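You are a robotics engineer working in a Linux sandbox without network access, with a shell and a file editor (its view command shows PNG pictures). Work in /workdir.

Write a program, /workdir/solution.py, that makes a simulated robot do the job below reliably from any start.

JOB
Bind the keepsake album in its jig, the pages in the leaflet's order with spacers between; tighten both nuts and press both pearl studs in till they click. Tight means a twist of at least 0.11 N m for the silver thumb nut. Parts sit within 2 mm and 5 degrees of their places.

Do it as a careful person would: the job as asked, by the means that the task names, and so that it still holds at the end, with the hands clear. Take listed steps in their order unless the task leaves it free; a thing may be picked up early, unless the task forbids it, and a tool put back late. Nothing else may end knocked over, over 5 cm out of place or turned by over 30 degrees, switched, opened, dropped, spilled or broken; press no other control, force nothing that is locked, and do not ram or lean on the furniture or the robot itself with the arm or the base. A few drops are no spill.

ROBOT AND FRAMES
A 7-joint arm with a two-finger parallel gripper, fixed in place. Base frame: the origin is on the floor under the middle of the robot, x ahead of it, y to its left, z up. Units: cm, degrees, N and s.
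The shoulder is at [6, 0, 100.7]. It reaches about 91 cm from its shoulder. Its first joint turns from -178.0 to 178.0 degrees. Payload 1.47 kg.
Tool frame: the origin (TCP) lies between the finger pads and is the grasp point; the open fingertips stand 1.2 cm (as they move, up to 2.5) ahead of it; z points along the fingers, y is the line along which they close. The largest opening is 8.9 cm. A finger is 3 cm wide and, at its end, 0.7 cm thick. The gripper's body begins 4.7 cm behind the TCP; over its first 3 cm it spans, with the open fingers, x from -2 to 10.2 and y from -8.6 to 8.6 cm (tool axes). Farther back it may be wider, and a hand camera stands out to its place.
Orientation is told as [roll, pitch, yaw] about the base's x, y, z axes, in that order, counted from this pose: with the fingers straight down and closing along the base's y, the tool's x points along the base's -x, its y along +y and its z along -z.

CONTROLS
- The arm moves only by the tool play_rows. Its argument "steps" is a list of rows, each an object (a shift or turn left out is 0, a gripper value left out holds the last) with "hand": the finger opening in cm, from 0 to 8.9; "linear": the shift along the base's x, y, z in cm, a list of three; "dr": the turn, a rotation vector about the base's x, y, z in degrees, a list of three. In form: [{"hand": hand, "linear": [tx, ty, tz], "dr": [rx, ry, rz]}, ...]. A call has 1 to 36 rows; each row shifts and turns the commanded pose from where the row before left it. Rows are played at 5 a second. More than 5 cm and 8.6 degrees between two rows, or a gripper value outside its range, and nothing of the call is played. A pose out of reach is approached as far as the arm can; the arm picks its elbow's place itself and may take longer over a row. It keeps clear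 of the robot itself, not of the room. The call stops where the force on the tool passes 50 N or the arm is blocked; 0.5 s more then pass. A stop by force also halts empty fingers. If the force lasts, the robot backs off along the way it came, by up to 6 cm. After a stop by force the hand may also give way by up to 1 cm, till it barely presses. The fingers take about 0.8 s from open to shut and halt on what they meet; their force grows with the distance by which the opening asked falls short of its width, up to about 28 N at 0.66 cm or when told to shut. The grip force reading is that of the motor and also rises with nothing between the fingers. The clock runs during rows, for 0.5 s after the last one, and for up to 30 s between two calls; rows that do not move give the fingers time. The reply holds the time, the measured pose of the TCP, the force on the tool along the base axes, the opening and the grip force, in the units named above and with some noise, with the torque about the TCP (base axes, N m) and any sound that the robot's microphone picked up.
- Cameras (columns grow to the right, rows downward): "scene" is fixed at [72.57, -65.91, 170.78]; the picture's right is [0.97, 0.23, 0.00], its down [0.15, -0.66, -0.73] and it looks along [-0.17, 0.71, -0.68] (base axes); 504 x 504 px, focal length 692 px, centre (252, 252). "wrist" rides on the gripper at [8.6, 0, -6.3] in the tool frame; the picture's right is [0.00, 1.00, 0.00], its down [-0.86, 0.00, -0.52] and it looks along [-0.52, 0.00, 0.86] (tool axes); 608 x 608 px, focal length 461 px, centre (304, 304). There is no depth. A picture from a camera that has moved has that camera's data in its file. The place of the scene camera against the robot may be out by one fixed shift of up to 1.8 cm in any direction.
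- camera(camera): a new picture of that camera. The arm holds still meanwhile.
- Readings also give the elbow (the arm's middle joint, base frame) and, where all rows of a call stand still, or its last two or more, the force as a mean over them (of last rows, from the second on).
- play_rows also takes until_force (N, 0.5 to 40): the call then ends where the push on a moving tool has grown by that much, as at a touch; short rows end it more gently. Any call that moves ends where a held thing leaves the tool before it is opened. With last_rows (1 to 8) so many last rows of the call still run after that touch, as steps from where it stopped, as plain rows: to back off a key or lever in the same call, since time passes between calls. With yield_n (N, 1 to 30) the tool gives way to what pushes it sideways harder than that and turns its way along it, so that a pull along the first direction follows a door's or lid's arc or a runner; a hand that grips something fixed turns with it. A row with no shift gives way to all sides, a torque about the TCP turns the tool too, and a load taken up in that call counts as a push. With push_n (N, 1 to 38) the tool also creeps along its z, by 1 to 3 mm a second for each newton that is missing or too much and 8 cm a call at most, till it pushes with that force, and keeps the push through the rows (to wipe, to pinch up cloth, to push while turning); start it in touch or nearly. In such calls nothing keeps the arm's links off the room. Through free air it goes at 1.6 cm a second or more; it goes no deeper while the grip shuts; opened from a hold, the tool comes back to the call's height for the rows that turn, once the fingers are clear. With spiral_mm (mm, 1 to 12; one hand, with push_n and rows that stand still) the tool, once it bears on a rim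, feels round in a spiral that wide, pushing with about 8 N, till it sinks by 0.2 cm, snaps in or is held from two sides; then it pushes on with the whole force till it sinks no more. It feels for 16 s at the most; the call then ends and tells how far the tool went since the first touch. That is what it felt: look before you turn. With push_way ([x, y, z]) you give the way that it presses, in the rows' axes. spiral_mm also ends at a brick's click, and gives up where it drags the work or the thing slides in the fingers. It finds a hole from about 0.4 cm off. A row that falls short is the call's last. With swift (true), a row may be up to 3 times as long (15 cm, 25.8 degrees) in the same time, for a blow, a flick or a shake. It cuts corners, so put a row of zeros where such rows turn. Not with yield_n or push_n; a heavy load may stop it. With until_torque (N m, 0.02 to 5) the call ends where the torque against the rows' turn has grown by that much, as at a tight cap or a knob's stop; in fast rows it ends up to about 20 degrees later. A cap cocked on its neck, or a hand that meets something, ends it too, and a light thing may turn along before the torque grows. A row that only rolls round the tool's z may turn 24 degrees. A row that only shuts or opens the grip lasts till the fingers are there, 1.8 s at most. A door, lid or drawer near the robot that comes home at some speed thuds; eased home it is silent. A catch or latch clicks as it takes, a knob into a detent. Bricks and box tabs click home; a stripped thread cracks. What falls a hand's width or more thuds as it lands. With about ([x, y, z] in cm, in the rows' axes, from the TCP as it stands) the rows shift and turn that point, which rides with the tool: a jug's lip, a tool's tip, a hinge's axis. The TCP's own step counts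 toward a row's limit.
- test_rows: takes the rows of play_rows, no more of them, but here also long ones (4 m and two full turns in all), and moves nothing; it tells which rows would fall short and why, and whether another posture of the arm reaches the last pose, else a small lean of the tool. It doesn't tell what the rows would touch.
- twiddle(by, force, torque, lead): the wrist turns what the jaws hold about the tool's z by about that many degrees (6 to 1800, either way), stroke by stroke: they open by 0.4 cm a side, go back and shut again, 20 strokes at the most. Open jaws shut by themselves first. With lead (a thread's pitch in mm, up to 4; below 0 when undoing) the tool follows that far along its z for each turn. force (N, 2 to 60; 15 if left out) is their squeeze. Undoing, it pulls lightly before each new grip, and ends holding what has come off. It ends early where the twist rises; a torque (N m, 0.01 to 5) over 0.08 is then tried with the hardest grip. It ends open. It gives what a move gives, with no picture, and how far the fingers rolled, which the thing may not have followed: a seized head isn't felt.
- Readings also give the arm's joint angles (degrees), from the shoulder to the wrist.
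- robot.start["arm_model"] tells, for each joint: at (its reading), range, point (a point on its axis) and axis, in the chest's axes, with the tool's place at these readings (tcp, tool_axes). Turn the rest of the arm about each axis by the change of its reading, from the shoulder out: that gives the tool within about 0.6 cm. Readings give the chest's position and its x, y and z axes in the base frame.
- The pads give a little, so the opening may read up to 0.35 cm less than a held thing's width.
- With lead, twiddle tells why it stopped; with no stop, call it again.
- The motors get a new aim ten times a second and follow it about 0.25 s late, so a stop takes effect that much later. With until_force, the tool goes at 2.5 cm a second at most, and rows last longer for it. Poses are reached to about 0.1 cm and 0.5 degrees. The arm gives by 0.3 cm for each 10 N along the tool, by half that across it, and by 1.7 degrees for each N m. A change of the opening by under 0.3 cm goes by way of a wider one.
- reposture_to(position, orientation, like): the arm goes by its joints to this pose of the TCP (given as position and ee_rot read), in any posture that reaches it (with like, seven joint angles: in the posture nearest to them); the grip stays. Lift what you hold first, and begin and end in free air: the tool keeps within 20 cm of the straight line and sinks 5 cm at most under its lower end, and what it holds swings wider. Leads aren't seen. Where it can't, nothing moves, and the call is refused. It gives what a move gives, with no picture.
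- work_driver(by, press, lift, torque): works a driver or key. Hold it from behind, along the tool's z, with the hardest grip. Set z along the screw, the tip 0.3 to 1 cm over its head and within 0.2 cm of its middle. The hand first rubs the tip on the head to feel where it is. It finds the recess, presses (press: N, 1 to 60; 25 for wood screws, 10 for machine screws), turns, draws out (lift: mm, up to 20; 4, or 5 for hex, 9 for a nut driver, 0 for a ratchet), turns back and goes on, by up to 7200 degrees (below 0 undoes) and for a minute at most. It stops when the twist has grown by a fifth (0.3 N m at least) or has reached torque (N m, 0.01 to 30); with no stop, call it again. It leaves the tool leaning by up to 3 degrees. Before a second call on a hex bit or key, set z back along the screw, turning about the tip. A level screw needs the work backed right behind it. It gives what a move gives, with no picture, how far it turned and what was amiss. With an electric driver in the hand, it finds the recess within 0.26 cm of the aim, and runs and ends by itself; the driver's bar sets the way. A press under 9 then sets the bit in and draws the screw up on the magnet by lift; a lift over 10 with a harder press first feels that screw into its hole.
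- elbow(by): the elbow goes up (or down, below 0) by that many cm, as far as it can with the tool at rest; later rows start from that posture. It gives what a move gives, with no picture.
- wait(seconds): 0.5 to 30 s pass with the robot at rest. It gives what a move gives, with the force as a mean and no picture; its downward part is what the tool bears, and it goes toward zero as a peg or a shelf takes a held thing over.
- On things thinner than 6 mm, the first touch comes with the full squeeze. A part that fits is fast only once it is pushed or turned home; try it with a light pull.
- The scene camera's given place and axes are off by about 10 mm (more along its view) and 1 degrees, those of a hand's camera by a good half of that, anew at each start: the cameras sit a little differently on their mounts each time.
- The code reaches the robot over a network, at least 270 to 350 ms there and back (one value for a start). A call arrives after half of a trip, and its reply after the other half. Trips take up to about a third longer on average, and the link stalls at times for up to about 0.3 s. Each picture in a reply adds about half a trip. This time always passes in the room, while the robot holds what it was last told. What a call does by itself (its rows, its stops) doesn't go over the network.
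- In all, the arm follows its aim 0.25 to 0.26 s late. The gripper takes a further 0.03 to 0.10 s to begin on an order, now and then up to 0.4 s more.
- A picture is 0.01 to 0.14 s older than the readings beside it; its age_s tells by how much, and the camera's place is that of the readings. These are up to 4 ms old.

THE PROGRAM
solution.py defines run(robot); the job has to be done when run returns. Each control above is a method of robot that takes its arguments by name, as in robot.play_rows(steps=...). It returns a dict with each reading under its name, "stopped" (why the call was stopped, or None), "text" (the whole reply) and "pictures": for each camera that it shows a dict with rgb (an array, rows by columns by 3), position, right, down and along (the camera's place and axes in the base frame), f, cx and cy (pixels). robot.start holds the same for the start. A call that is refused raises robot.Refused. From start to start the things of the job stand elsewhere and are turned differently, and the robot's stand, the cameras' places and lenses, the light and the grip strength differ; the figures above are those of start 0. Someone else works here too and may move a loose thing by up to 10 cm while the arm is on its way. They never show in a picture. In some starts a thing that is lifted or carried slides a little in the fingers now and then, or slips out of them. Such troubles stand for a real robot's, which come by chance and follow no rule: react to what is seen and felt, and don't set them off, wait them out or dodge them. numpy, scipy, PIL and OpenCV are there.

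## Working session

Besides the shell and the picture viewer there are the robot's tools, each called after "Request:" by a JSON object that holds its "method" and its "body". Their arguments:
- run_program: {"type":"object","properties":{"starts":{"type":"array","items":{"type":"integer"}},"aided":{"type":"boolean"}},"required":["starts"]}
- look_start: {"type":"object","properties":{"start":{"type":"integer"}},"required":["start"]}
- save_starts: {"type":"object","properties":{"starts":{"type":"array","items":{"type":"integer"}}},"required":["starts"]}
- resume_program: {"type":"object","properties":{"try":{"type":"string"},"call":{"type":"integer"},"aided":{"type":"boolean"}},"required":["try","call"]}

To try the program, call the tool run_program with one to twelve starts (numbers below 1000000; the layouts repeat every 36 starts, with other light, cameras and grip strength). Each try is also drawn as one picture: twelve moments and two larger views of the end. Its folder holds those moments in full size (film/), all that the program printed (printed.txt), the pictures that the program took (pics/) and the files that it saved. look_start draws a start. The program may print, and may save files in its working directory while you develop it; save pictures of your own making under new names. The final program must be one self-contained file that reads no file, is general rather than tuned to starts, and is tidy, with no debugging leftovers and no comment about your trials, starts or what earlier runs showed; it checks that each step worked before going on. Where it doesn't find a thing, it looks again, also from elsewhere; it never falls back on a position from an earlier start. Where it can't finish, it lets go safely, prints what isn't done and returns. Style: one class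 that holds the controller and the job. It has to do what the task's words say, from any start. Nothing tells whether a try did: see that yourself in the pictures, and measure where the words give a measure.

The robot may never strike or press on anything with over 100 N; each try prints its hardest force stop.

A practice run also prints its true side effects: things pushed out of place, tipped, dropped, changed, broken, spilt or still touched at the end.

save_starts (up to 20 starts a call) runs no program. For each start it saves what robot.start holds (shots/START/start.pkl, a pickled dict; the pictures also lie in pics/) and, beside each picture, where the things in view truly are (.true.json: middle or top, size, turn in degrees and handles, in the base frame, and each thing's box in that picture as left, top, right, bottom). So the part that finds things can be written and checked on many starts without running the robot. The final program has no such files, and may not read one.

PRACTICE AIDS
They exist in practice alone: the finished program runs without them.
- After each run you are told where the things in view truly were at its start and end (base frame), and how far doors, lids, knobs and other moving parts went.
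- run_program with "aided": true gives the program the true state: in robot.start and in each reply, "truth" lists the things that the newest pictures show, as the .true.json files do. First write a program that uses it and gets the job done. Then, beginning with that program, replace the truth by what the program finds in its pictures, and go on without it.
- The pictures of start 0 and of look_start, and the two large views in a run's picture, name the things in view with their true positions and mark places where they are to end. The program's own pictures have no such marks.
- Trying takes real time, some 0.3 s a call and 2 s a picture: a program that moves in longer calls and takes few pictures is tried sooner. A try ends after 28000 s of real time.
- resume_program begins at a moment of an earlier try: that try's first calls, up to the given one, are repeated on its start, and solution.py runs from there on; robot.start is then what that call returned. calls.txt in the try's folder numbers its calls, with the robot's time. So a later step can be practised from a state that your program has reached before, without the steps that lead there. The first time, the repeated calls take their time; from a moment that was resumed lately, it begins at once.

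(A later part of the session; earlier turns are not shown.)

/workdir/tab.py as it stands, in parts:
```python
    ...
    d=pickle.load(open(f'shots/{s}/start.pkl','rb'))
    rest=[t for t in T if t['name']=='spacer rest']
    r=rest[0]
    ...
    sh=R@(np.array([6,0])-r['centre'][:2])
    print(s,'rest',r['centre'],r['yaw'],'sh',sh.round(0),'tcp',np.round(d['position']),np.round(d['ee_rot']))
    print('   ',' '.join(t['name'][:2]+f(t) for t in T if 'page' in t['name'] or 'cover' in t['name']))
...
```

```bash
cd /workdir; python3 - <<'E'
import json
for s in (1,2,3,12):
  for c in ('scene','wrist'):
    print(s,c,[ (t['name']) for t in json.load(open(f'shots/{s}/pics/000_{c}.true.json'))['things'] if 'strip' not in t['name'] and 'page' not in t['name']])
E
sed -i "s/rest=\[t for t in T if t\['name'\]=='spacer rest'\]/sp=[t for t in T if t['name']=='spacer strip']; rest=[dict(centre=list(np.mean([t['centre'] for t in sp],0).round(1)),yaw=np.median([t['yaw'] for t in sp]),foot_top_z=[sp[0]['foot_top_z'][0]-1.6],n=len(sp))]/" tab.py; sed -i "s/'rest',r\['centre'\]/'rest',r['n'],np.array(r['centre'])/" tab.py; python3 tab.py
```

```text
1 scene ['front cover', 'silver thumb nut', 'pearl stud', 'silver thumb nut', 'back cover']
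1 wrist ['front cover', 'silver thumb nut', 'pearl stud', 'silver thumb nut', 'back cover']
2 scene ['front cover', 'silver thumb nut', 'pearl stud', 'silver thumb nut', 'pearl stud']
2 wrist ['front cover', 'silver thumb nut', 'pearl stud', 'silver thumb nut', 'pearl stud']
3 scene ['front cover', 'silver thumb nut', 'pearl stud', 'silver thumb nut', 'pearl stud']
3 wrist ['front cover', 'silver thumb nut', 'pearl stud', 'silver thumb nut', 'pearl stud']
12 scene ['front cover', 'silver thumb nut', 'pearl stud', 'silver thumb nut', 'pearl stud']
12 wrist ['front cover', 'silver thumb nut', 'pearl stud', 'silver thumb nut', 'pearl stud']
0 rest 6 [40.8 45.4 75.8] -45.0 sh [  7. -57.] tcp [20. 29. 98.] [-0.  0.  0.]
    pi(52,0,1.9 y-1 t0) ye(38,9,1.9 y-1 t0) gr(51,-8,1.9 y-1 t0) bl(38,1,1.9 y-1 t0) pu(38,-7,1.9 y-1 t0) fr(54,14,1.3 y-26 t11)
    si(-10,-5,1.3 t0) pe(26,-9,0.8 t0) si(-10,2,1.3 t0) sp []
1 rest 6 [41.9 37.1 75.8] -42.0 sh [ -2. -52.] tcp [48. 24. 99.] [0. 0. 0.]
    pi(48,-5,1.9 y-3 t0) ye(35,4,1.9 y-3 t0) gr(48,-13,1.9 y-3 t0) bl(35,-4,1.9 y-3 t0) pu(34,-12,1.9 y-3 t0) fr(54,7,1.6 y-62 t32) ba(16,3,3.2 y-3 t0)
    si(11,-7,0.5 t0) pe(20,-8,0.8 t0) si(25,-5,0.5 t0) sp []
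2 rest 6 [41.4 30.  75.8] -44.0 sh [ -5. -46.] tcp [ 22.  34. 108.] [0. 0. 0.]
    pi(48,-2,1.9 y-3 t0) ye(34,7,1.9 y-3 t0) gr(46,-11,1.9 y34 t0) bl(34,-1,1.9 y-3 t0) pu(35,-11,1.5 y72 t8) fr(57,10,0.6 y-28 t10)
    si(-16,8,0.5 t0) pe(15,12,0.8 t0) si(-13,16,0.5 t0) pe(-14,-10,0.8 t0) sp []
3 rest 6 [37.8 41.1 75.8] -45.0 sh [  7. -52.] tcp [ 38.  29. 107.] [0. 0. 0.]
    pi(52,-1,1.9 y4 t0) ye(38,7,1.9 y4 t0) gr(53,-9,1.9 y4 t0) bl(38,-2,1.9 y4 t0) pu(39,-10,1.9 y4 t0) fr(50,17,0.2 y-9 t0)
    si(12,-10,0.5 t0) pe(14,11,0.8 t0) si(-14,-2,0.5 t0) pe(-6,16,0.8 t0) sp []
4 rest 6 [37.8 48.2 75.8] -45.0 sh [ 12. -57.] tcp [ 21.  31. 105.] [0. 0. 0.]
    pi(47,-1,1.9 y1 t0) ye(33,7,1.9 y1 t0) gr(47,-9,1.9 y1 t0) bl(34,-1,1.9 y1 t0) pu(29,-11,1.9 y-38 t0) fr(52,13,1.2 y-64 t24)
    si(14,-9,0.5 t0) pe(11,11,0.8 t0) si(-13,-7,0.5 t0) pe(-5,-15,0.8 t0) sp []
5 rest 6 [37.8 34.  75.8] -45.0 sh [  2. -47.] tcp [ 45.  -9. 105.] [0. 0. 0.]
    pi(48,-0,1.9 y0 t0) ye(34,8,1.9 y0 t0) gr(48,-8,1.9 y0 t0) bl(34,-0,1.9 y0 t0) pu(34,-8,1.9 y0 t0) fr(48,10,1.8 y-21 t0) pa(41,-0,0.8 y0 t0)
    si(-11,23,0.5 t0) pe(23,-5,0.8 t0) si(15,-10,0.5 t0) sp []
6 rest 6 [39.2 44.6 75.8] -41.0 sh [  4. -55.] tcp [ 23.  32. 108.] [0. 0. 0.]
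    pi(51,-3,1.9 y-4 t0) ye(38,7,1.9 y-4 t0) gr(51,-11,1.9 y-4 t0) bl(38,-2,1.9 y-4 t0) pu(32,-11,1.9 y26 t15) fr(56,11,1.1 y21 t19)
    si(-3,25,0.5 t0) pe(16,-11,0.8 t0) si(12,-5,0.5 t0) pe(10,-10,0.8 t0) sp []
7 rest 6 [34.3 37.6 75.8] -45.0 sh [  7. -47.] tcp [47. 26. 99.] [0. 0. 0.]
    pi(50,-0,1.9 y-1 t0) ye(37,8,1.9 y-1 t0) gr(50,-8,1.9 y-1 t0) bl(37,0,1.9 y-1 t0) pu(36,-8,1.9 y-1 t0) fr(60,9,1.1 y-3 t9)
    si(15,-8,0.5 t0) pe(10,-6,0.8 t0) si(-7,20,0.5 t0) pe(10,-3,0.8 t0) sp []
8 rest 6 [30.8 41.1 75.8] -45.0 sh [ 12. -47.] tcp [ 29.  23. 100.] [0. 0. 0.]
    pi(52,-0,1.9 y-2 t0) ye(39,8,1.9 y-2 t0) gr(52,-9,1.9 y-2 t0) bl(38,0,1.9 y-2 t0) pu(38,-8,1.9 y-2 t0) fr(60,14,1.1 y64 t10) ba(16,4,3.2 y0 t0)
    si(24,-9,0.5 t0) pe(-7,-13,0.8 t0) si(-8,8,1.3 t0) sp []
9 rest 6 [37.8 41.1 75.8] -45.0 sh [  7. -52.] tcp [ 14.  45. 102.] [0. 0. 0.]
    pi(46,-0,1.9 y-3 t0) ye(33,9,1.9 y-3 t0) gr(46,-8,1.9 y-3 t0) bl(33,0,1.9 y-3 t0) pu(32,-8,1.9 y-3 t0) fr(48,12,1.4 y1 t20)
    si(19,-10,0.5 t0) pe(-11,-14,0.8 t0) si(21,-5,0.5 t0) pe(12,-12,0.8 t0) sp []
10 rest 6 [44.2 32.1 75.8] -50.0 sh [  0. -50.] tcp [ 46.  27. 103.] [0. 0. 0.]
    pi(49,6,1.9 y6 t0) ye(35,13,1.9 y6 t0) gr(52,-2,1.9 y31 t0) bl(36,5,1.9 y6 t0) pu(38,-5,1.5 y85 t8) fr(50,20,1.2 y-84 t12)
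    pe(-16,-3,0.8 t0) si(-14,-10,0.5 t0) pe(13,14,0.8 t0) sp []
11 rest 6 [37.8 34.  75.8] -45.0 sh [  2. -47.] tcp [ 44.  18. 107.] [0. 0. 0.]
    pi(50,0,1.9 y-1 t0) ye(37,9,1.9 y-1 t0) gr(50,-9,1.9 y-14 t0) bl(35,-0,1.7 y-5 t6) pu(35,-9,1.7 y6 t6) fr(59,11,1.2 y30 t9)
    si(23,-9,0.5 t0) pe(-13,-2,0.8 t0) si(12,-12,0.5 t0) pe(-11,-15,0.8 t0) sp []
12 rest 6 [34.3 30.5 75.8] -45.0 sh [  2. -42.] tcp [ 22.  30. 100.] [0. 0. 0.]
    pi(49,1,1.9 y3 t0) ye(35,8,1.9 y3 t0) gr(49,-8,1.9 y3 t0) bl(35,-0,1.9 y3 t0) pu(36,-8,1.9 y3 t0) fr(55,13,1.4 y51 t12)
    si(22,-10,0.5 t0) pe(-4,-14,0.8 t0) si(-15,2,0.5 t0) pe(-8,-13,0.8 t0) sp []
13 rest 6 [37.8 41.1 75.8] -45.0 sh [  7. -52.] tcp [ 34.  36. 104.] [0. 0. 0.]
    pi(52,-1,1.9 y0 t0) ye(38,7,1.9 y0 t0) gr(52,-9,1.9 y0 t0) bl(38,-1,1.9 y0 t0) pu(38,-9,1.9 y0 t0) fr(51,15,0.6 y-73 t4)
    si(26,-8,0.5 t0) pe(-9,-14,0.8 t0) si(16,-10,0.5 t0) pe(-15,-11,0.8 t0) sp []
14 rest 6 [37.8 34.  75.8] -45.0 sh [  2. -47.] tcp [ 47.   9. 107.] [0. 0. 0.]
    pi(45,-1,1.9 y-6 t0) ye(33,8,1.9 y-6 t0) gr(43,-11,1.9 y-22 t0) bl(32,0,1.9 y-6 t0) pu(31,-8,1.9 y-6 t0) fr(48,12,1.2 y-62 t10)
    si(-13,10,0.8 t31) pe(-5,15,0.8 t0) si(13,-2,0.5 t0) pe(21,-4,0.8 t0) sp []
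15 rest 6 [38.8 22.4 75.8] -45.0 sh [ -7. -39.] tcp [ 43.   1. 100.] [-0. -0.  0.]
    pi(48,2,1.9 y2 t0) ye(34,9,1.9 y2 t0) gr(49,-7,1.9 y2 t0) bl(35,1,1.9 y2 t0) pu(35,-7,1.9 y2 t0) fr(52,15,1.3 y50 t15)
    si(16,-3,0.5 t0) pe(8,12,0.8 t0) si(24,-4,0.5 t0) pe(-16,-2,0.8 t0) sp []
16 rest 6 [40.9 42.8 75.8] -47.0 sh [  8. -55.] tcp [ 29.  32. 102.] [0. 0. 0.]
    pi(46,1,1.9 y1 t0) ye(32,9,1.9 y1 t0) gr(46,-7,1.9 y1 t0) bl(32,1,1.9 y1 t0) pu(33,-7,1.9 y1 t0) fr(48,12,1.6 y1 t6)
    si(-8,20,0.5 t0) pe(13,-5,0.8 t0) si(-13,0,0.9 t90) pe(-7,16,0.8 t0) sp []
17 rest 6 [39.  23.5 75.8] -52.0 sh [ -2. -40.] tcp [ 36.  12. 104.] [0. 0. 0.]
    pi(52,8,1.9 y2 t8) ye(34,14,1.9 y7 t0) gr(49,-1,1.9 y7 t0) bl(35,6,1.9 y7 t0) pu(36,-2,1.9 y7 t0) fr(48,22,0.7 y62 t5)
    si(23,-5,0.5 t0) pe(18,-2,0.8 t0) si(13,13,0.5 t0) pe(11,-1,0.8 t0) sp []
18 rest 6 [42.1 42.6 75.8] -40.0 sh [ -0. -56.] tcp [ 38.  10. 108.] [0. 0. 0.]
    pi(45,-3,1.9 y-9 t0) ye(32,7,1.9 y-9 t0) gr(43,-12,1.9 y-9 t0) bl(31,-1,1.9 y-9 t0) pu(30,-9,1.9 y-9 t0) fr(51,6,1.8 y-32 t15)
    si(-16,-10,0.5 t0) pe(14,-6,0.8 t0) si(-15,-1,0.5 t0) pe(-16,-5,0.8 t0) sp []
19 rest 6 [41.4 30.5 75.8] -45.0 sh [ -3. -47.] tcp [ 45.   4. 100.] [ 0. -0.  0.]
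    pi(49,-1,1.9 y-4 t0) ye(36,8,1.9 y-4 t0) gr(49,-9,1.9 y-4 t0) bl(36,-0,1.9 y-4 t0) pu(35,-8,1.9 y-4 t0) fr(58,11,1.2 y1 t11)
    si(-14,7,0.5 t0) pe(11,-6,0.8 t0) si(18,-8,0.5 t0) pe(-6,18,0.8 t0) sp []
20 rest 6 [44.2 32.6 75.8] -45.0 sh [ -4. -50.] tcp [ 37.  14. 109.] [0. 0. 0.]
    pi(49,-0,1.9 y-5 t0) ye(36,9,1.9 y-5 t0) gr(48,-8,1.9 y-5 t0) bl(33,2,1.7 y-7 t6) pu(35,-7,1.9 y-5 t0) fr(49,10,1.0 y89 t0)
    si(24,-4,0.5 t0) pe(-13,-11,0.8 t0) si(-17,-11,0.5 t0) pe(19,-5,0.8 t0) sp []
21 rest 6 [41.4 44.6 75.8] -45.0 sh [  7. -57.] tcp [ 46.  -3. 103.] [0. 0. 0.]
    pi(50,-2,1.9 y-5 t0) ye(37,8,1.9 y-5 t0) gr(49,-10,1.9 y-5 t0) bl(36,-0,1.9 y-5 t0) pu(35,-9,1.9 y-5 t0) fr(50,7,1.8 y-5 t0)
    si(-14,-10,0.5 t0) pe(19,-3,0.8 t0) si(-10,-13,0.5 t0) pe(20,-9,0.8 t0) sp []
22 rest 6 [37.6 40.  75.8] -47.0 sh [  8. -50.] tcp [ 45.   5. 104.] [0. 0. 0.]
    pi(47,0,1.9 y3 t0) ye(33,8,1.9 y3 t0) gr(47,-8,1.9 y3 t0) bl(33,-0,1.9 y3 t0) pu(32,-11,1.7 y12 t6) fr(52,8,1.6 y2 t15)
    si(20,-10,0.5 t0) pe(24,11,0.8 t0) si(-15,-6,0.5 t0) pe(12,-1,0.8 t0) sp []
23 rest 6 [44.9 41.1 75.8] -45.0 sh [  2. -57.] tcp [ 21.  42. 101.] [0. 0. 0.]
    pi(48,-1,1.9 y-7 t0) ye(35,8,1.9 y-7 t0) gr(47,-10,1.9 y-7 t0) bl(34,0,1.9 y-7 t0) pu(33,-8,1.9 y-7 t0) fr(49,12,1.1 y43 t9)
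    si(-15,7,0.5 t0) pe(11,-8,0.8 t0) si(-14,-2,0.5 t0) pe(17,-8,0.8 t0) sp []
24 rest 6 [40.6 45.1 75.8] -36.0 sh [ -1. -57.] tcp [ 18.  34. 103.] [ 0. -0.  0.]
    pi(47,-8,1.9 y-8 t0) ye(39,2,1.9 y3 t0) gr(46,-17,1.9 y-8 t0) bl(33,-7,1.9 y-8 t0) pu(31,-16,1.9 y16 t0) fr(51,6,1.1 y-90 t10)
    si(15,-9,0.5 t0) pe(10,-3,0.8 t0) si(10,-11,0.5 t0) pe(15,9,0.8 t0) sp []
25 rest 6 [41.2 30.9 75.8] -46.0 sh [ -2. -47.] tcp [ 44.   3. 101.] [0. 0. 0.]
    pi(48,1,1.9 y9 t0) ye(33,7,1.9 y9 t0) gr(49,-7,1.9 y9 t0) bl(34,-1,1.9 y9 t0) pu(36,-9,1.9 y9 t0) fr(51,14,1.3 y-55 t26)
    si(18,-12,0.5 t0) pe(11,-10,0.8 t0) si(-13,-15,0.5 t0) pe(22,-6,0.8 t0) sp []
26 rest 6 [41.8 22.6 75.8] -42.0 sh [-11. -41.] tcp [ 41.  22. 107.] [0. 0. 0.]
    pi(47,-4,1.9 y-7 t0) ye(34,6,1.9 y-7 t0) gr(46,-12,1.9 y-7 t0) bl(31,-2,1.9 y11 t0) pu(30,-12,1.7 y-9 t6) fr(50,11,0.2 y-16 t0)
    si(17,10,0.5 t0) pe(-6,25,0.8 t0) si(-10,1,1.3 t0) pe(-8,16,0.8 t0) sp []
27 rest 6 [33.7 38.2 75.8] -48.0 sh [ 10. -46.] tcp [ 13.  49. 104.] [0. 0. 0.]
    pi(50,3,1.9 y3 t0) ye(36,10,1.9 y3 t0) gr(51,-6,1.9 y3 t0) bl(37,2,1.9 y3 t0) pu(34,-8,1.8 y9 t7) fr(53,15,1.4 y-87 t13)
    si(21,-4,0.5 t0) pe(14,-5,0.8 t0) si(25,-9,0.5 t0) pe(-16,2,0.8 t0) sp []
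28 rest 6 [41.1 31.8 75.8] -46.0 sh [ -2. -47.] tcp [ 36.  15. 107.] [0. 0. 0.]
    pi(51,-2,1.9 y-1 t0) ye(37,6,1.9 y-1 t0) gr(52,-11,1.9 y13 t0) bl(37,-2,1.9 y-1 t0) pu(34,-10,1.9 y14 t7) fr(55,13,0.2 y-26 t0)
    si(10,-7,0.5 t0) pe(-7,20,0.8 t0) pe(9,-11,0.8 t0) sp []
29 rest 6 [27.6 35.5 75.8] -43.0 sh [  8. -41.] tcp [20. 32. 99.] [0. 0. 0.]
    pi(55,-0,1.9 y6 t0) ye(41,6,1.9 y6 t0) gr(56,-9,1.9 y6 t0) bl(42,-2,1.9 y6 t0) pu(43,-10,1.9 y6 t0) fr(58,11,1.8 y19 t8)
    si(20,-3,0.5 t0) pe(9,10,0.8 t0) si(-0,19,0.5 t0) pe(9,3,0.8 t0) sp []
30 rest 6 [41.5 31.3 75.8] -44.0 sh [ -4. -47.] tcp [ 38.  10. 106.] [0. 0. 0.]
    pi(52,-2,1.9 y-3 t0) ye(39,7,1.9 y-3 t0) gr(52,-11,1.9 y-3 t0) bl(38,-2,1.9 y-3 t0) pu(34,-11,1.9 y31 t0) fr(58,11,1.0 y-40 t18)
    si(-15,9,0.5 t0) pe(-16,-4,0.8 t0) si(-10,3,1.3 t0) pe(21,10,0.8 t0) sp []
31 rest 6 [48.4 37.6 75.8] -45.0 sh [ -3. -57.] tcp [ 41.  15. 100.] [0. 0. 0.]
    pi(52,-2,1.9 y3 t0) ye(38,6,1.9 y3 t0) gr(52,-10,1.9 y3 t0) bl(38,-2,1.9 y3 t0) pu(39,-10,1.9 y3 t0) fr(18,-6,0.2 y34 t0)
    si(9,-12,0.5 t0) si(-8,-15,0.5 t0) pe(-15,-9,0.8 t0) sp []
32 rest 6 [32.2 31.4 75.8] -37.0 sh [ -2. -41.] tcp [ 48.  22. 101.] [0. 0. 0.]
    pi(52,-8,1.9 y-11 t0) ye(41,3,1.9 y-11 t0) gr(51,-16,1.9 y-11 t0) bl(39,-5,1.9 y-11 t0) pu(38,-13,1.9 y-11 t0) fr(19,-9,0.2 y51 t0) ba(19,2,3.2 y-8 t0)
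    si(9,-7,0.5 t0) pe(11,9,0.8 t0) sp []
33 rest 6 [37.8 41.1 75.8] -45.0 sh [  7. -52.] tcp [ 50.  -2. 108.] [0. 0. 0.]
    pi(45,-1,1.9 y-6 t0) ye(32,8,1.9 y-6 t0) gr(44,-9,1.9 y-6 t0) bl(31,0,1.9 y-6 t0) pu(31,-8,1.9 y-6 t0) fr(46,11,0.9 y83 t7)
    si(11,-5,0.5 t0) pe(12,11,0.8 t0) si(-15,3,0.5 t0) pe(16,-8,0.8 t0) sp []
34 rest 6 [34.3 37.6 75.8] -45.0 sh [  7. -47.] tcp [46. -2. 98.] [0. 0. 0.]
    pi(56,1,1.9 y12 t8) ye(39,9,1.9 y0 t0) gr(52,-7,1.9 y0 t0) bl(33,2,1.8 y6 t16) pu(38,-7,1.9 y0 t0) fr(52,12,1.8 y0 t0) pa(45,1,0.8 y0 t0) ba(17,4,3.2 y0 t0)
    si(16,10,0.5 t0) pe(-7,18,0.8 t0) sp []
35 rest 6 [45.3 32.4 75.8] -37.0 sh [-12. -50.] tcp [ 43.  17. 106.] [0. 0. 0.]
    pi(46,-7,1.9 y-10 t0) ye(34,3,1.9 y-10 t0) gr(39,-14,1.9 y-8 t0) bl(32,-5,1.9 y-10 t0) pu(26,-13,1.9 y22 t0) fr(49,4,1.5 y-43 t6)
    si(14,-14,0.5 t0) pe(-4,22,0.8 t0) si(-6,16,0.5 t0) pe(-5,25,0.8 t0) sp []
36 rest 6 [40.8 45.4 75.8] -45.0 sh [  7. -57.] tcp [ 41.  22. 108.] [0. 0. 0.]
    pi(52,0,1.9 y-1 t0) ye(38,9,1.9 y-1 t0) gr(51,-8,1.9 y-1 t0) bl(38,1,1.9 y-1 t0) pu(38,-7,1.9 y-1 t0) fr(54,14,1.3 y-26 t11)
    si(-10,-5,1.3 t0) pe(26,-9,0.8 t0) si(-10,2,1.3 t0) pe(-4,18,0.8 t0) sp []
37 rest 6 [41.9 37.1 75.8] -42.0 sh [ -2. -52.] tcp [46.  7. 99.] [0. 0. 0.]
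    pi(48,-5,1.9 y-3 t0) ye(35,4,1.9 y-3 t0) gr(48,-13,1.9 y-3 t0) bl(35,-4,1.9 y-3 t0) pu(34,-12,1.9 y-3 t0) fr(54,7,1.6 y-62 t32)
    si(11,-7,0.5 t0) pe(20,-8,0.8 t0) si(25,-5,0.5 t0) pe(-5,22,0.8 t0) sp []
{'yellow page', 'silver thumb nut', 'album leaflet', 'green page', 'purple page', 'back cover', 'spacer strip', 'blue page', 'pearl stud', 'pink page', 'spacer rest', 'front cover', 'page rest'}
```

```bash
cd /workdir; python3 - <<'E'
import pickle, numpy as np, json
from scipy.spatial.transform import Rotation as Ro
np.set_printoptions(precision=4,suppress=True,linewidth=200)
for s in range(12):
    d=pickle.load(open(f'shots/{s}/start.pkl','rb'))
    w=d['pictures']['wrist']
    R=Ro.from_euler('xyz',d['ee_rot'],degrees=True).as_matrix()@np.diag([-1,1,-1.])
    print(s,d['ee_rot'],R.T@(w['position']-d['position']),R.T@w['right'],R.T@w['along'],w['f'],w['cx'],w['cy'],w['rgb'].shape,d['pictures']['scene']['f'],d['opening'],np.round(np.array(d['position'])-np.array(d['arm_model']['tcp'])-d['chest position'],2), d['joint angles'])
for s in range(38):
  for c in ('scene','wrist'):
    for t in json.load(open(f'shots/{s}/pics/000_{c}.true.json'))['things']:
        if t['name'] in('album leaflet','back cover','page rest','spacer rest') and c=='scene': print(s,t)
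E
```

```text
0 [-0.1, 0.0, 0.0] [ 8.7    -0.0911 -6.3599] [ 0.0005  1.     -0.0004] [-0.5172  0.0007  0.8559] 460.7 304.0 304.0 (608, 608, 3) 692.4 8.86 [ 0.03 -0.    0.  ] [63.0, -28.7, 0.8, 141.4, 0.4, 67.4, -116.4]
1 [0.0, 0.0, 0.0] [ 8.73  0.09 -6.3 ] [-0.0005  1.      0.0015] [-0.5171 -0.0015  0.856 ] 460.7 304.0 304.0 (608, 608, 3) 550.2 8.9 [0.01 0.01 0.02] [22.2, 1.4, 7.2, 111.9, -0.2, 66.6, -150.5]
2 [0.0, 0.0, 0.0] [ 8.59 -0.11 -6.36] [0.0002 1.     0.0005] [-0.5175 -0.0003  0.8556] 460.7 304.0 304.0 (608, 608, 3) 623.9 8.86 [-0.02  0.01 -0.02] [64.3, -18.9, 0.3, 117.4, 0.1, 81.6, -115.5]
3 [0.0, 0.0, 0.0] [ 8.71  0.01 -6.37] [ 0.0017  1.     -0.0014] [-0.5176  0.0021  0.8556] 460.7 304.0 304.0 (608, 608, 3) 692.4 8.88 [-0.    0.03  0.  ] [42.8, -8.9, 0.0, 108.9, 0.0, 80.0, -137.3]
4 [0.0, 0.0, 0.0] [ 8.63 -0.1  -6.37] [ 0.0009  1.     -0.0012] [-0.5185  0.0015  0.8551] 460.7 304.0 304.0 (608, 608, 3) 526.6 8.85 [0.01 0.03 0.  ] [61.4, -25.9, 2.3, 127.9, 1.0, 78.0, -116.7]
5 [0.0, 0.0, 0.1] [ 8.6401 -0.0549 -6.36  ] [ 0.0003  1.     -0.0004] [-0.5171  0.0005  0.856 ] 460.7 304.0 304.0 (608, 608, 3) 599.9 8.88 [-0.01  0.01  0.  ] [-97.6, -44.3, 60.7, 116.4, 37.5, 89.3, 133.7]
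6 [0.0, 0.0, 0.0] [ 8.56  0.04 -6.35] [0.0001 1.     0.0005] [-0.5165 -0.0004  0.8563] 460.7 304.0 304.0 (608, 608, 3) 688.6 8.89 [-0.01  0.    0.  ] [62.6, -22.7, -0.3, 121.2, -0.1, 81.5, -117.7]
7 [0.0, 0.0, 0.0] [ 8.7  -0.01 -6.38] [-0.0014  1.      0.0002] [-0.5168 -0.001   0.8561] 460.7 304.0 304.0 (608, 608, 3) 515.8 8.86 [-0.01  0.   -0.01] [26.4, 1.5, 6.1, 110.8, -0.2, 67.8, -147.5]
8 [0.0, 0.0, 0.0] [ 8.8  -0.11 -6.25] [0.0003 1.     0.0003] [-0.5176 -0.0001  0.8556] 460.7 304.0 304.0 (608, 608, 3) 679.7 8.87 [-0.02  0.03  0.  ] [44.6, -29.9, 0.9, 138.5, 0.5, 71.3, -134.8]
9 [0.0, 0.0, 0.0] [ 8.54 -0.05 -6.36] [0.0005 1.     0.    ] [-0.5162  0.0003  0.8564] 460.7 304.0 304.0 (608, 608, 3) 509.2 8.87 [-0.01  0.03 -0.01] [77.5, -4.5, 2.9, 113.1, 0.2, 71.4, -99.7]
10 [0.0, 0.0, 0.0] [ 8.65 -0.09 -6.37] [-0.0001  1.      0.0005] [-0.5177 -0.0005  0.8556] 460.7 304.0 304.0 (608, 608, 3) 491.6 8.88 [ 0.01  0.02 -0.01] [30.7, 0.8, 3.0, 106.0, 0.0, 73.1, -146.3]
11 [0.0, 0.0, 0.0] [ 8.59 -0.08 -6.36] [-0.0006  1.      0.0005] [-0.5175 -0.0008  0.8557] 460.7 304.0 304.0 (608, 608, 3) 547.7 8.91 [ 0.01  0.   -0.01] [96.7, -24.5, -57.8, 110.1, -20.7, 83.9, -136.4]
0 {'name': 'spacer rest', 'centre': [38.7, 47.6, 74.8], 'size': [17.8, 23.6, 1.6], 'yaw': -45.0, 'tilt': 0, 'foot_top_z': [74.0, 75.6], 'box': [152, 174, 283, 255]}
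1 {'name': 'back cover', 'centre': [55.9, 28.7, 77.2], 'size': [11.0, 5.2, 5.1], 'yaw': -45.0, 'tilt': 0, 'foot_top_z': [74.6, 79.7], 'box': [267, 189, 319, 244]}
5 {'name': 'page rest', 'centre': [66.8, 5.0, 74.8], 'size': [25.0, 23.6, 1.6], 'yaw': -45.0, 'tilt': 0, 'foot_top_z': [74.0, 75.6], 'box': [221, 295, 459, 482]}
8 {'name': 'back cover', 'centre': [45.2, 32.3, 77.2], 'size': [11.0, 5.2, 5.1], 'yaw': -45.0, 'tilt': 0, 'foot_top_z': [74.6, 79.7], 'box': [248, 195, 296, 247]}
10 {'name': 'spacer rest', 'centre': [42.2, 34.5, 74.8], 'size': [17.8, 23.6, 1.6], 'yaw': -50.0, 'tilt': 0, 'foot_top_z': [74.0, 75.6], 'box': [164, 164, 281, 241]}
28 {'name': 'spacer rest', 'centre': [38.9, 34.0, 74.8], 'size': [17.8, 23.6, 1.6], 'yaw': -46.0, 'tilt': 0, 'foot_top_z': [74.0, 75.6], 'box': [174, 167, 304, 241]}
31 {'name': 'spacer rest', 'centre': [46.2, 39.7, 74.8], 'size': [17.8, 23.6, 1.6], 'yaw': -45.0, 'tilt': 0, 'foot_top_z': [74.0, 75.6], 'box': [194, 110, 337, 202]}
32 {'name': 'back cover', 'centre': [48.8, 21.6, 77.2], 'size': [11.0, 5.2, 5.1], 'yaw': -45.0, 'tilt': 0, 'foot_top_z': [74.6, 79.7], 'box': [249, 195, 307, 258]}
32 {'name': 'album leaflet', 'centre': [64.3, 34.3, 87.3], 'size': [42.0, 19.3, 26.5], 'yaw': -44.0, 'tilt': 0, 'foot_top_z': [74.0, 100.5], 'box': [268, 4, 504, 302]}
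34 {'name': 'page rest', 'centre': [66.8, 6.1, 74.8], 'size': [25.0, 23.6, 1.6], 'yaw': -45.0, 'tilt': 0, 'foot_top_z': [74.0, 75.6], 'box': [292, 248, 468, 438]}
34 {'name': 'back cover', 'centre': [48.8, 28.7, 77.2], 'size': [11.0, 5.2, 5.1], 'yaw': -45.0, 'tilt': 0, 'foot_top_z': [74.6, 79.7], 'box': [253, 191, 300, 247]}
```

```bash
cd /workdir; cat > solution.py <<'E'
import numpy as np, os, sys
from scipy.spatial.transform import Rotation as Ro
R0=np.diag([-1.,1,-1])
def rot(e): return Ro.from_euler('xyz',e,degrees=True).as_matrix()@R0
class C:
    def __init__(s,robot):
        s.r=robot; s.last=robot.start
        s.p=np.array(s.last['position']); s.R=rot(s.last['ee_rot'])
    def go(s,p,e,hand=None):
        p=np.array(p,float); R=rot(e)
        d=p-s.p; rv=Ro.from_matrix(R@s.R.T).as_rotvec(degrees=True)
        n=int(max(1,np.ceil(np.linalg.norm(d)/4),np.ceil(np.linalg.norm(rv)/8)))
        rows=[dict(linear=list(d/n),dr=list(rv/n)) for _ in range(n)]
        if hand is not None: rows[0]['hand']=hand
        s.last=s.r.play_rows(steps=rows); s.p=p; s.R=R
        print('go',p.round(2),e,s.last['position'],s.last['ee_rot'],s.last['stopped'],s.last['joint angles'],s.last['t'],list(s.last.get('pictures',{})))
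    def pic(s):
        r=s.r.camera(camera='wrist'); print('pic',r['position'],r['ee_rot'],r['t']); return r
def run(robot):
    print(os.getcwd(),os.listdir('.'),sys.version, dir(robot))
    print(os.path.exists('/workdir/tab.py'))
    c=C(robot)
    u=np.array([1,-1,0])/2**.5; v=np.array([1,1,0])/2**.5; z=np.array([0,0,1.])
    o=np.array([40.8,45.4,74])
    def P(a,b,h): return o+a*u+b*v+h*z
    c.go(P(18,-2,28),[0,0,45]); r=c.pic(); print(r['text']); print(r.get('truth'))
    c.go(P(18,2,12),[0,0,45]); c.pic()
    c.go(P(18,3,12),[0,0,-45]); c.pic()
    c.go(P(18,3,8),[0,0,-45],hand=5.2); c.pic()
    c.go(P(0,-5,8),[0,0,-45],hand=1.4); c.pic()
    c.go(P(-10,-3,6),[0,0,-45],hand=0); c.pic()
    c.go(P(26,-9,6),[0,0,-45],hand=8.9); c.pic()
    c.go(P(26,-9,3),[0,0,-45],hand=4); c.pic()
    c.go(P(26,-9,10),[0,0,-45],hand=8.9)
    c.go(P(39,-3,10),[0,0,-45]); c.pic()
    c.go(P(54,12,8),[0,0,-45]); c.pic()
    c.go(P(45,0,25),[0,0,-45]); c.pic()
    print(c.last['text'])
E
```

```text
(no output)
```

Request:
{"method": "run_program", "body": {"starts": [0], "aided": true}}

```text
start 0: the program crashed; ended at 4 s after 2 calls; force stops 0; side effects: none; picture: runs/003_start0/film.png
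truly, at the start (base frame, cm): spacer strip middle [33.7, 38.4, 75.8], turned -45.0 degrees; pink page middle [77.6, 9.2, 75.9], turned -46.0 degrees; spacer strip middle [36.6, 41.2, 75.8], turned -45.0 degrees; yellow page middle [74.1, 24.7, 75.9], turned -46.0 degrees; spacer strip middle [39.4, 44.0, 75.8], turned -45.0 degrees; green page middle [71.6, 3.5, 75.9], turned -46.0 degrees; spacer strip middle [42.3, 46.8, 75.8], turned -45.0 degrees; blue page middle [68.2, 19.0, 75.9], turned -46.0 degrees; spacer strip middle [45.1, 49.7, 75.8], turned -45.0 degrees; purple page middle [62.3, 13.3, 75.9], turned -46.0 degrees; spacer strip middle [48.0, 52.5, 75.8], turned -45.0 degrees; front cover middle [88.8, 16.9, 75.3], turned -71.0 degrees; silver thumb nut middle [30.5, 48.7, 75.3], turned 90.0 degrees; pearl stud middle [53.1, 20.7, 74.8], turned -13.0 degrees; silver thumb nut middle [34.7, 54.0, 75.3], turned 35.0 degrees; spacer rest middle [38.7, 47.6, 74.8], turned -45.0 degrees
truly, at the end (base frame, cm): spacer strip middle [33.7, 38.4, 75.8], turned -45.0 degrees; pink page middle [77.6, 9.2, 75.9], turned -46.0 degrees; spacer strip middle [36.6, 41.2, 75.8], turned -45.0 degrees; yellow page middle [74.1, 24.7, 75.9], turned -46.0 degrees; spacer strip middle [39.4, 44.0, 75.8], turned -45.0 degrees; green page middle [71.6, 3.5, 75.9], turned -46.0 degrees; spacer strip middle [42.3, 46.8, 75.8], turned -45.0 degrees; blue page middle [68.2, 19.0, 75.9], turned -46.0 degrees; spacer strip middle [45.1, 49.7, 75.8], turned -45.0 degrees; purple page middle [62.3, 13.3, 75.9], turned -46.0 degrees; spacer strip middle [48.0, 52.5, 75.8], turned -45.0 degrees; front cover middle [88.8, 16.9, 75.3], turned -71.0 degrees; silver thumb nut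 middle [30.5, 48.7, 75.3], turned 90.0 degrees; pearl stud middle [53.1, 20.7, 74.8], turned -13.0 degrees; silver thumb nut middle [34.7, 54.0, 75.3], turned 35.0 degrees; pearl stud middle [51.2, 61.0, 74.8], turned 92.0 degrees
/workdir/runs/003_start0 ['.link', 'solution.py', 'printed.txt', 'pics'] 3.13.15 (main, Aug  5 2026, 12:25:43) [GCC 15.3.0] ['Refused', '__class__', '__delattr__', '__dict__', '__dir__', '__doc__', '__eq__', '__firstlineno__', '__format__', '__ge__', '__getattr__', '__getattribute__', '__getstate__', '__gt__', '__hash__', '__init__', '__init_subclass__', '__le__', '__lt__', '__module__', '__ne__', '__new__', '__reduce__', '__reduce_ex__', '__repr__', '__setattr__', '__sizeof__', '__static_attributes__', '__str__', '__subclasshook__', '__weakref__', '_answer', '_n', 'start']
True
go [ 52.11  31.26 102.  ] [0, 0, 45] [52.3, 31.21, 102.04] [0.4, 0.2, 45.1] None [158.9, -55.7, -84.7, 83.4, -55.8, 98.2, -158.6] 3.7 []
Traceback (most recent call last):
  File "solution.py", line 26, in run
    c.go(P(18,-2,28),[0,0,45]); r=c.pic(); print(r['text']); print(r.get('truth'))
                                  ~~~~~^^
  File "solution.py", line 18, in pic
    r=s.r.camera(camera='wrist'); print('pic',r['position'],r['ee_rot'],r['t']); return r
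                                              ~^^^^^^^^^^^^
KeyError: 'position'
```

```bash
cd /workdir; sed -i "s/print('pic',r\['position'\],r\['ee_rot'\],r\['t'\]); return r/print('pic',r['pictures']['wrist']['position'],s.last['position']); return r/; s/c.go(P(18,-2,28),\[0,0,45\]); r=c.pic(); print(r\['text'\]); print(r.get('truth'))/c.go(P(18,-2,28),[0,0,20]); r=c.pic(); print(r['text']); print(r.keys()); print([t for t in r.get('truth') if 'page' not in t['name'] and 'strip' not in t['name']])/; s/c.go(P(18,2,12),\[0,0,45\])/c.go(P(18,2,12),[0,0,20])/; s/    print(os.getcwd.*//" solution.py
```

```text
(no output)
```

Request:
{"method": "run_program", "body": {"starts": [0], "aided": true}}

```text
start 0: the program ran to its end; ended at 33 s after 23 calls; force stops 0; side effects: none; picture: runs/004_start0/film.png
truly, at the start (base frame, cm): spacer strip middle [33.7, 38.4, 75.8], turned -45.0 degrees; pink page middle [77.6, 9.2, 75.9], turned -46.0 degrees; spacer strip middle [36.6, 41.2, 75.8], turned -45.0 degrees; yellow page middle [74.1, 24.7, 75.9], turned -46.0 degrees; spacer strip middle [39.4, 44.0, 75.8], turned -45.0 degrees; green page middle [71.6, 3.5, 75.9], turned -46.0 degrees; spacer strip middle [42.3, 46.8, 75.8], turned -45.0 degrees; blue page middle [68.2, 19.0, 75.9], turned -46.0 degrees; spacer strip middle [45.1, 49.7, 75.8], turned -45.0 degrees; purple page middle [62.3, 13.3, 75.9], turned -46.0 degrees; spacer strip middle [48.0, 52.5, 75.8], turned -45.0 degrees; front cover middle [88.8, 16.9, 75.3], turned -71.0 degrees; silver thumb nut middle [30.5, 48.7, 75.3], turned 90.0 degrees; pearl stud middle [53.1, 20.7, 74.8], turned -13.0 degrees; silver thumb nut middle [34.7, 54.0, 75.3], turned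 35.0 degrees; spacer rest middle [38.7, 47.6, 74.8], turned -45.0 degrees
truly, at the end (base frame, cm): spacer strip middle [33.7, 38.4, 75.8], turned -45.0 degrees; pink page middle [77.6, 9.2, 75.9], turned -46.0 degrees; spacer strip middle [36.6, 41.2, 75.8], turned -45.0 degrees; yellow page middle [74.1, 24.7, 75.9], turned -46.0 degrees; spacer strip middle [39.4, 44.0, 75.8], turned -45.0 degrees; green page middle [71.6, 3.5, 75.9], turned -46.0 degrees; spacer strip middle [42.3, 46.8, 75.8], turned -45.0 degrees; blue page middle [68.2, 19.0, 75.9], turned -46.0 degrees; spacer strip middle [45.1, 49.7, 75.8], turned -45.0 degrees; purple page middle [62.3, 13.3, 75.9], turned -46.0 degrees; spacer strip middle [48.0, 52.5, 75.8], turned -45.0 degrees; front cover middle [88.8, 16.9, 75.3], turned -71.0 degrees; silver thumb nut middle [30.5, 48.7, 75.3], turned 90.0 degrees; pearl stud middle [53.1, 20.7, 74.8], turned -13.0 degrees; silver thumb nut middle [34.7, 54.0, 75.3], turned 35.0 degrees; page rest middle [72.9, 14.1, 74.8], turned -46.0 degrees
top_z': [74.8, 75.9]}, {'name': 'back cover', 'centre': [55.9, 35.8, 77.2], 'size': [11.0, 5.2, 5.1], 'yaw': -45.0, 'tilt': 0, 'foot_top_z': [74.6, 79.7]}]
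go [54.94 34.09 86.  ] [0, 0, 20] [55.04, 34.21, 86.07] [-0.2, -0.2, 19.7] None [47.4, 31.3, -15.2, 93.2, 9.1, 56.6, -170.4] 5.0 []
pic [46.74 31.16 92.29] [55.04, 34.21, 86.07]
go [55.65 34.79 86.  ] [0, 0, -45] [55.63, 34.82, 86.0] [0.0, -0.1, -45.2] None [56.5, 35.2, -27.2, 90.1, 17.9, 59.0, -110.5] 8.3 []
pic [49.48 40.87 92.38] [55.63, 34.82, 86.0]
go [55.65 34.79 82.  ] [0, 0, -45] [55.64, 34.79, 81.98] [0.0, 0.0, -45.1] None [55.4, 38.1, -25.3, 92.1, 19.0, 54.1, -111.4] 10.7 []
pic [49.47 40.82 88.35] [55.64, 34.79, 81.98]
go [37.26 41.86 82.  ] [0, 0, -45] [37.33, 41.89, 82.05] [0.1, -0.2, -45.2] None [78.6, 23.5, -26.9, 114.9, 14.6, 44.7, -91.6] 13.1 []
pic [31.13 48.   88.42] [37.33, 41.89, 82.05]
go [31.61 50.35 80.  ] [0, 0, -45] [31.72, 50.21, 80.03] [0.1, 0.0, -45.1] None [82.1, 31.8, -21.5, 104.9, 15.5, 46.2, -82.2] 15.8 []
pic [25.56 56.25 86.39] [31.72, 50.21, 80.03]
go [52.82 20.65 80.  ] [0, 0, -45] [52.85, 20.8, 80.1] [0.2, -0.2, -44.9] None [53.8, 25.0, -31.2, 118.0, 19.1, 41.7, -124.4] 20.1 []
pic [46.63 26.82 86.45] [52.85, 20.8, 80.1]
go [52.82 20.65 77.  ] [0, 0, -45] [52.95, 20.76, 77.1] [-0.2, 0.1, -44.9] None [51.5, 29.0, -28.5, 117.6, 21.7, 38.8, -126.2] 22.4 []
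pic [46.77 26.79 83.47] [52.95, 20.76, 77.1]
go [52.82 20.65 84.  ] [0, 0, -45] [52.84, 20.72, 83.96] [0.2, -0.1, -44.9] None [56.0, 20.6, -34.1, 117.0, 15.7, 46.6, -122.2] 24.4 []
go [66.26 15.7  84.  ] [0, 0, -45] [66.34, 15.74, 83.87] [0.0, 0.0, -44.9] None [37.3, 41.3, -30.3, 85.4, 22.7, 59.6, -133.6] 26.1 []
pic [60.1  21.72 90.24] [66.34, 15.74, 83.87]
go [87.47 15.7  82.  ] [0, 0, -45] [76.27, 15.79, 82.89] [-0.1, 0.2, -44.7] None [16.8, 75.0, -22.6, 21.8, 22.0, 84.9, -126.7] 28.3 []
pic [70.2  21.68 89.42] [76.27, 15.79, 82.89]
go [72.62 13.58 99.  ] [0, 0, -45] [61.55, 13.56, 100.04] [0.1, 0.1, -44.9] None [37.2, 21.2, -29.2, 86.7, 10.7, 74.8, -128.3] 31.9 []
pic [ 55.36  19.56 106.44] [61.55, 13.56, 100.04]
t: 31.9
position: [61.55, 13.56, 100.04]
ee_rot: [0.1, 0.1, -44.9]
ft_force: [1.1, -0.3, 0.3]
wrist_torque: [-0.04, 0.01, 0.02]
opening: 8.85
grasp_force: 0.0
joint angles: [37.2, 21.2, -29.2, 86.7, 10.7, 74.8, -128.3]
elbow: [19.47, 7.21, 126.28]
joints allow a turn about the tool's z of: [330.0, -50.0]
chest position: [-0.02, 0.01, 100.7]
chest axes: [[1.0, 0.0, 0.0], [0.0, 1.0, 0.0], [0.0, 0.0, 1.0]]
```

```bash
cd /workdir; ls runs/004_start0 runs/004_start0/pics; head -c 2500 runs/004_start0/printed.txt; cat > mont.py <<'E'
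import sys, cv2, numpy as np
out=sys.argv[1]; cols=int(sys.argv[2]); sc=float(sys.argv[3]); fs=sys.argv[4:]
ims=[]
for f in fs:
    im=cv2.imread(f); im=cv2.resize(im,None,fx=sc,fy=sc,interpolation=cv2.INTER_CUBIC if sc>1 else cv2.INTER_AREA)
    cv2.putText(im,f.split('/')[-1][:-4],(4,14),0,0.5,(0,255,255),1); ims.append(im)
h=max(i.shape[0] for i in ims); w=max(i.shape[1] for i in ims)
ims=[cv2.copyMakeBorder(i,0,h-i.shape[0],0,w-i.shape[1],0) for i in ims]
while len(ims)%cols: ims.append(np.zeros_like(ims[0]))
cv2.imwrite(out,np.vstack([np.hstack(ims[j:j+cols]) for j in range(0,len(ims),cols)]))
E
python3 mont.py v/a.png 3 1 $(ls runs/004_start0/pics/*wrist.png | sed -n 2,7p); python3 mont.py v/b.png 3 1 $(ls runs/004_start0/pics/*wrist.png | sed -n 8,13p)
```

```text
runs/004_start0:
calls.txt
film
film.png
pics
printed.txt
solution.py

runs/004_start0/pics:
000_scene.json
000_scene.png
000_wrist.json
000_wrist.png
002_wrist.json
002_wrist.png
005_wrist.json
005_wrist.png
007_wrist.json
007_wrist.png
010_wrist.json
010_wrist.png
012_wrist.json
012_wrist.png
015_wrist.json
015_wrist.png
017_wrist.json
017_wrist.png
020_wrist.json
020_wrist.png
023_wrist.json
023_wrist.png
026_wrist.json
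026_wrist.png
028_wrist.json
028_wrist.png
True
go [ 52.11  31.26 102.  ] [0, 0, 20] [52.33, 31.23, 102.07] [-0.1, 0.0, 19.8] None [48.0, 16.6, -16.7, 87.7, 4.7, 76.3, -168.9] 2.6 []
pic [ 44.06  28.28 108.38] [52.33, 31.23, 102.07]
taken
dict_keys(['stopped', 'text', 'taken', 'truth', 'pictures'])
[{'name': 'front cover', 'centre': [88.8, 16.9, 75.3], 'size': [11.0, 5.2, 0.4], 'yaw': -71.0, 'tilt': 11, 'foot_top_z': [74.0, 76.6]}, {'name': 'silver thumb nut', 'centre': [30.5, 48.7, 75.3], 'size': [1.8, 1.7, 1.1], 'yaw': 90.0, 'tilt': 0, 'foot_top_z': [74.8, 75.9]}, {'name': 'pearl stud', 'centre': [53.1, 20.7, 74.8], 'size': [1.5, 1.5, 1.5], 'yaw': -13.0, 'tilt': 0, 'foot_top_z': [74.0, 75.5]}, {'name': 'silver thumb nut', 'centre': [34.7, 54.0, 75.3], 'size': [1.8, 1.7, 1.1], 'yaw': 35.0, 'tilt': 0, 'foot_top_z': [74.8, 75.9]}, {'name': 'back cover', 'centre': [55.9, 35.8, 77.2], 'size': [11.0, 5.2, 5.1], 'yaw': -45.0, 'tilt': 0, 'foot_top_z': [74.6, 79.7]}]
go [54.94 34.09 86.  ] [0, 0, 20] [55.04, 34.21, 86.07] [-0.2, -0.2, 19.7] None [47.4, 31.3, -15.2, 93.2, 9.1, 56.6, -170.4] 5.0 []
pic [46.74 31.16 92.29] [55.04, 34.21, 86.07]
go [55.65 34.79 86.  ] [0, 0, -45] [55.63, 34.82, 86.0] [0.0, -0.1, -45.2] None [56.5, 35.2, -27.2, 90.1, 17.9, 59.0, -110.5] 8.3 []
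pic [49.48 40.87 92.38] [55.63, 34.82, 86.0]
go [55.65 34.79 82.  ] [0, 0, -45] [55.64, 34.79, 81.98] [0.0, 0.0, -45.1] None [55.4, 38.1, -25.3, 92.1, 19.0, 54.1, -111.4] 10.7 []
pic [49.47 40.82 88.35] [55.64, 34.79, 81.98]
go [37.26 41.86 82.  ] [0, 0, -45] [37.33, 41.89, 82.05] [0.1, -0.2, -45.2] None [78.6, 23.5, -26.9, 114.9, 14.6, 44.7, -91.6] 13.1 []
pic [31.13 48.   88.42] [37.33, 41.89, 82.05]
go [31.61 50.35 80.  ] [0, 0, -45] [31.72, 50.21, 80.03] [0.1, 0.0, -45.1] None [82.1, 31.8, -21.5, 104.9, 15.5, 46.2, -82.2] 15.8 []
pic [25.56 56.25 86.39] [31.72, 50.21, 80.03]
go [52.82 20.65 80.  ] [0, 0, -45] [52.85, 20.8, 80.1] [0.2, -0.2, -44.9] None [53.8, 25.0, -31.2, 118.0, 19.1, 41.7, -124.4] 20.1 []
pic [46.63 26.82 86.45] [52.85, 20.8, 80.1]
go [52.82 20.65 77.  ] [0, 0, -45] [52.95, 20.76, 77.1] [-0.2, 0.1, -44.9] None [51.5, 29.0, -28.5, 117.6, 21.7, 38.8, -126.2] 22.4 []
pic [46.77 26.79 83.47] [52.95, 20.76, 77.1]
go [52.82 20.65 84.  ] [0, 0, -45] [52.84, 20.72, 83.96] [0.2, -0.1, -44.9] None [56.0, 20.6, -34.1, 117.0, 15.7, 46.6, -122.2] 24.4 []
go [66.26 15.7  84.  ] [0, 0, -45] [66.34, 15.74, 83.87] [0.0, 0.0, -44.9] None [37.3, 41.3, -30.3, 85.4, 22.7, 59.6, -133.6] 26.1 []
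pic [60.1  21.72 90.24] [66.34, 15.74, 83.8
```

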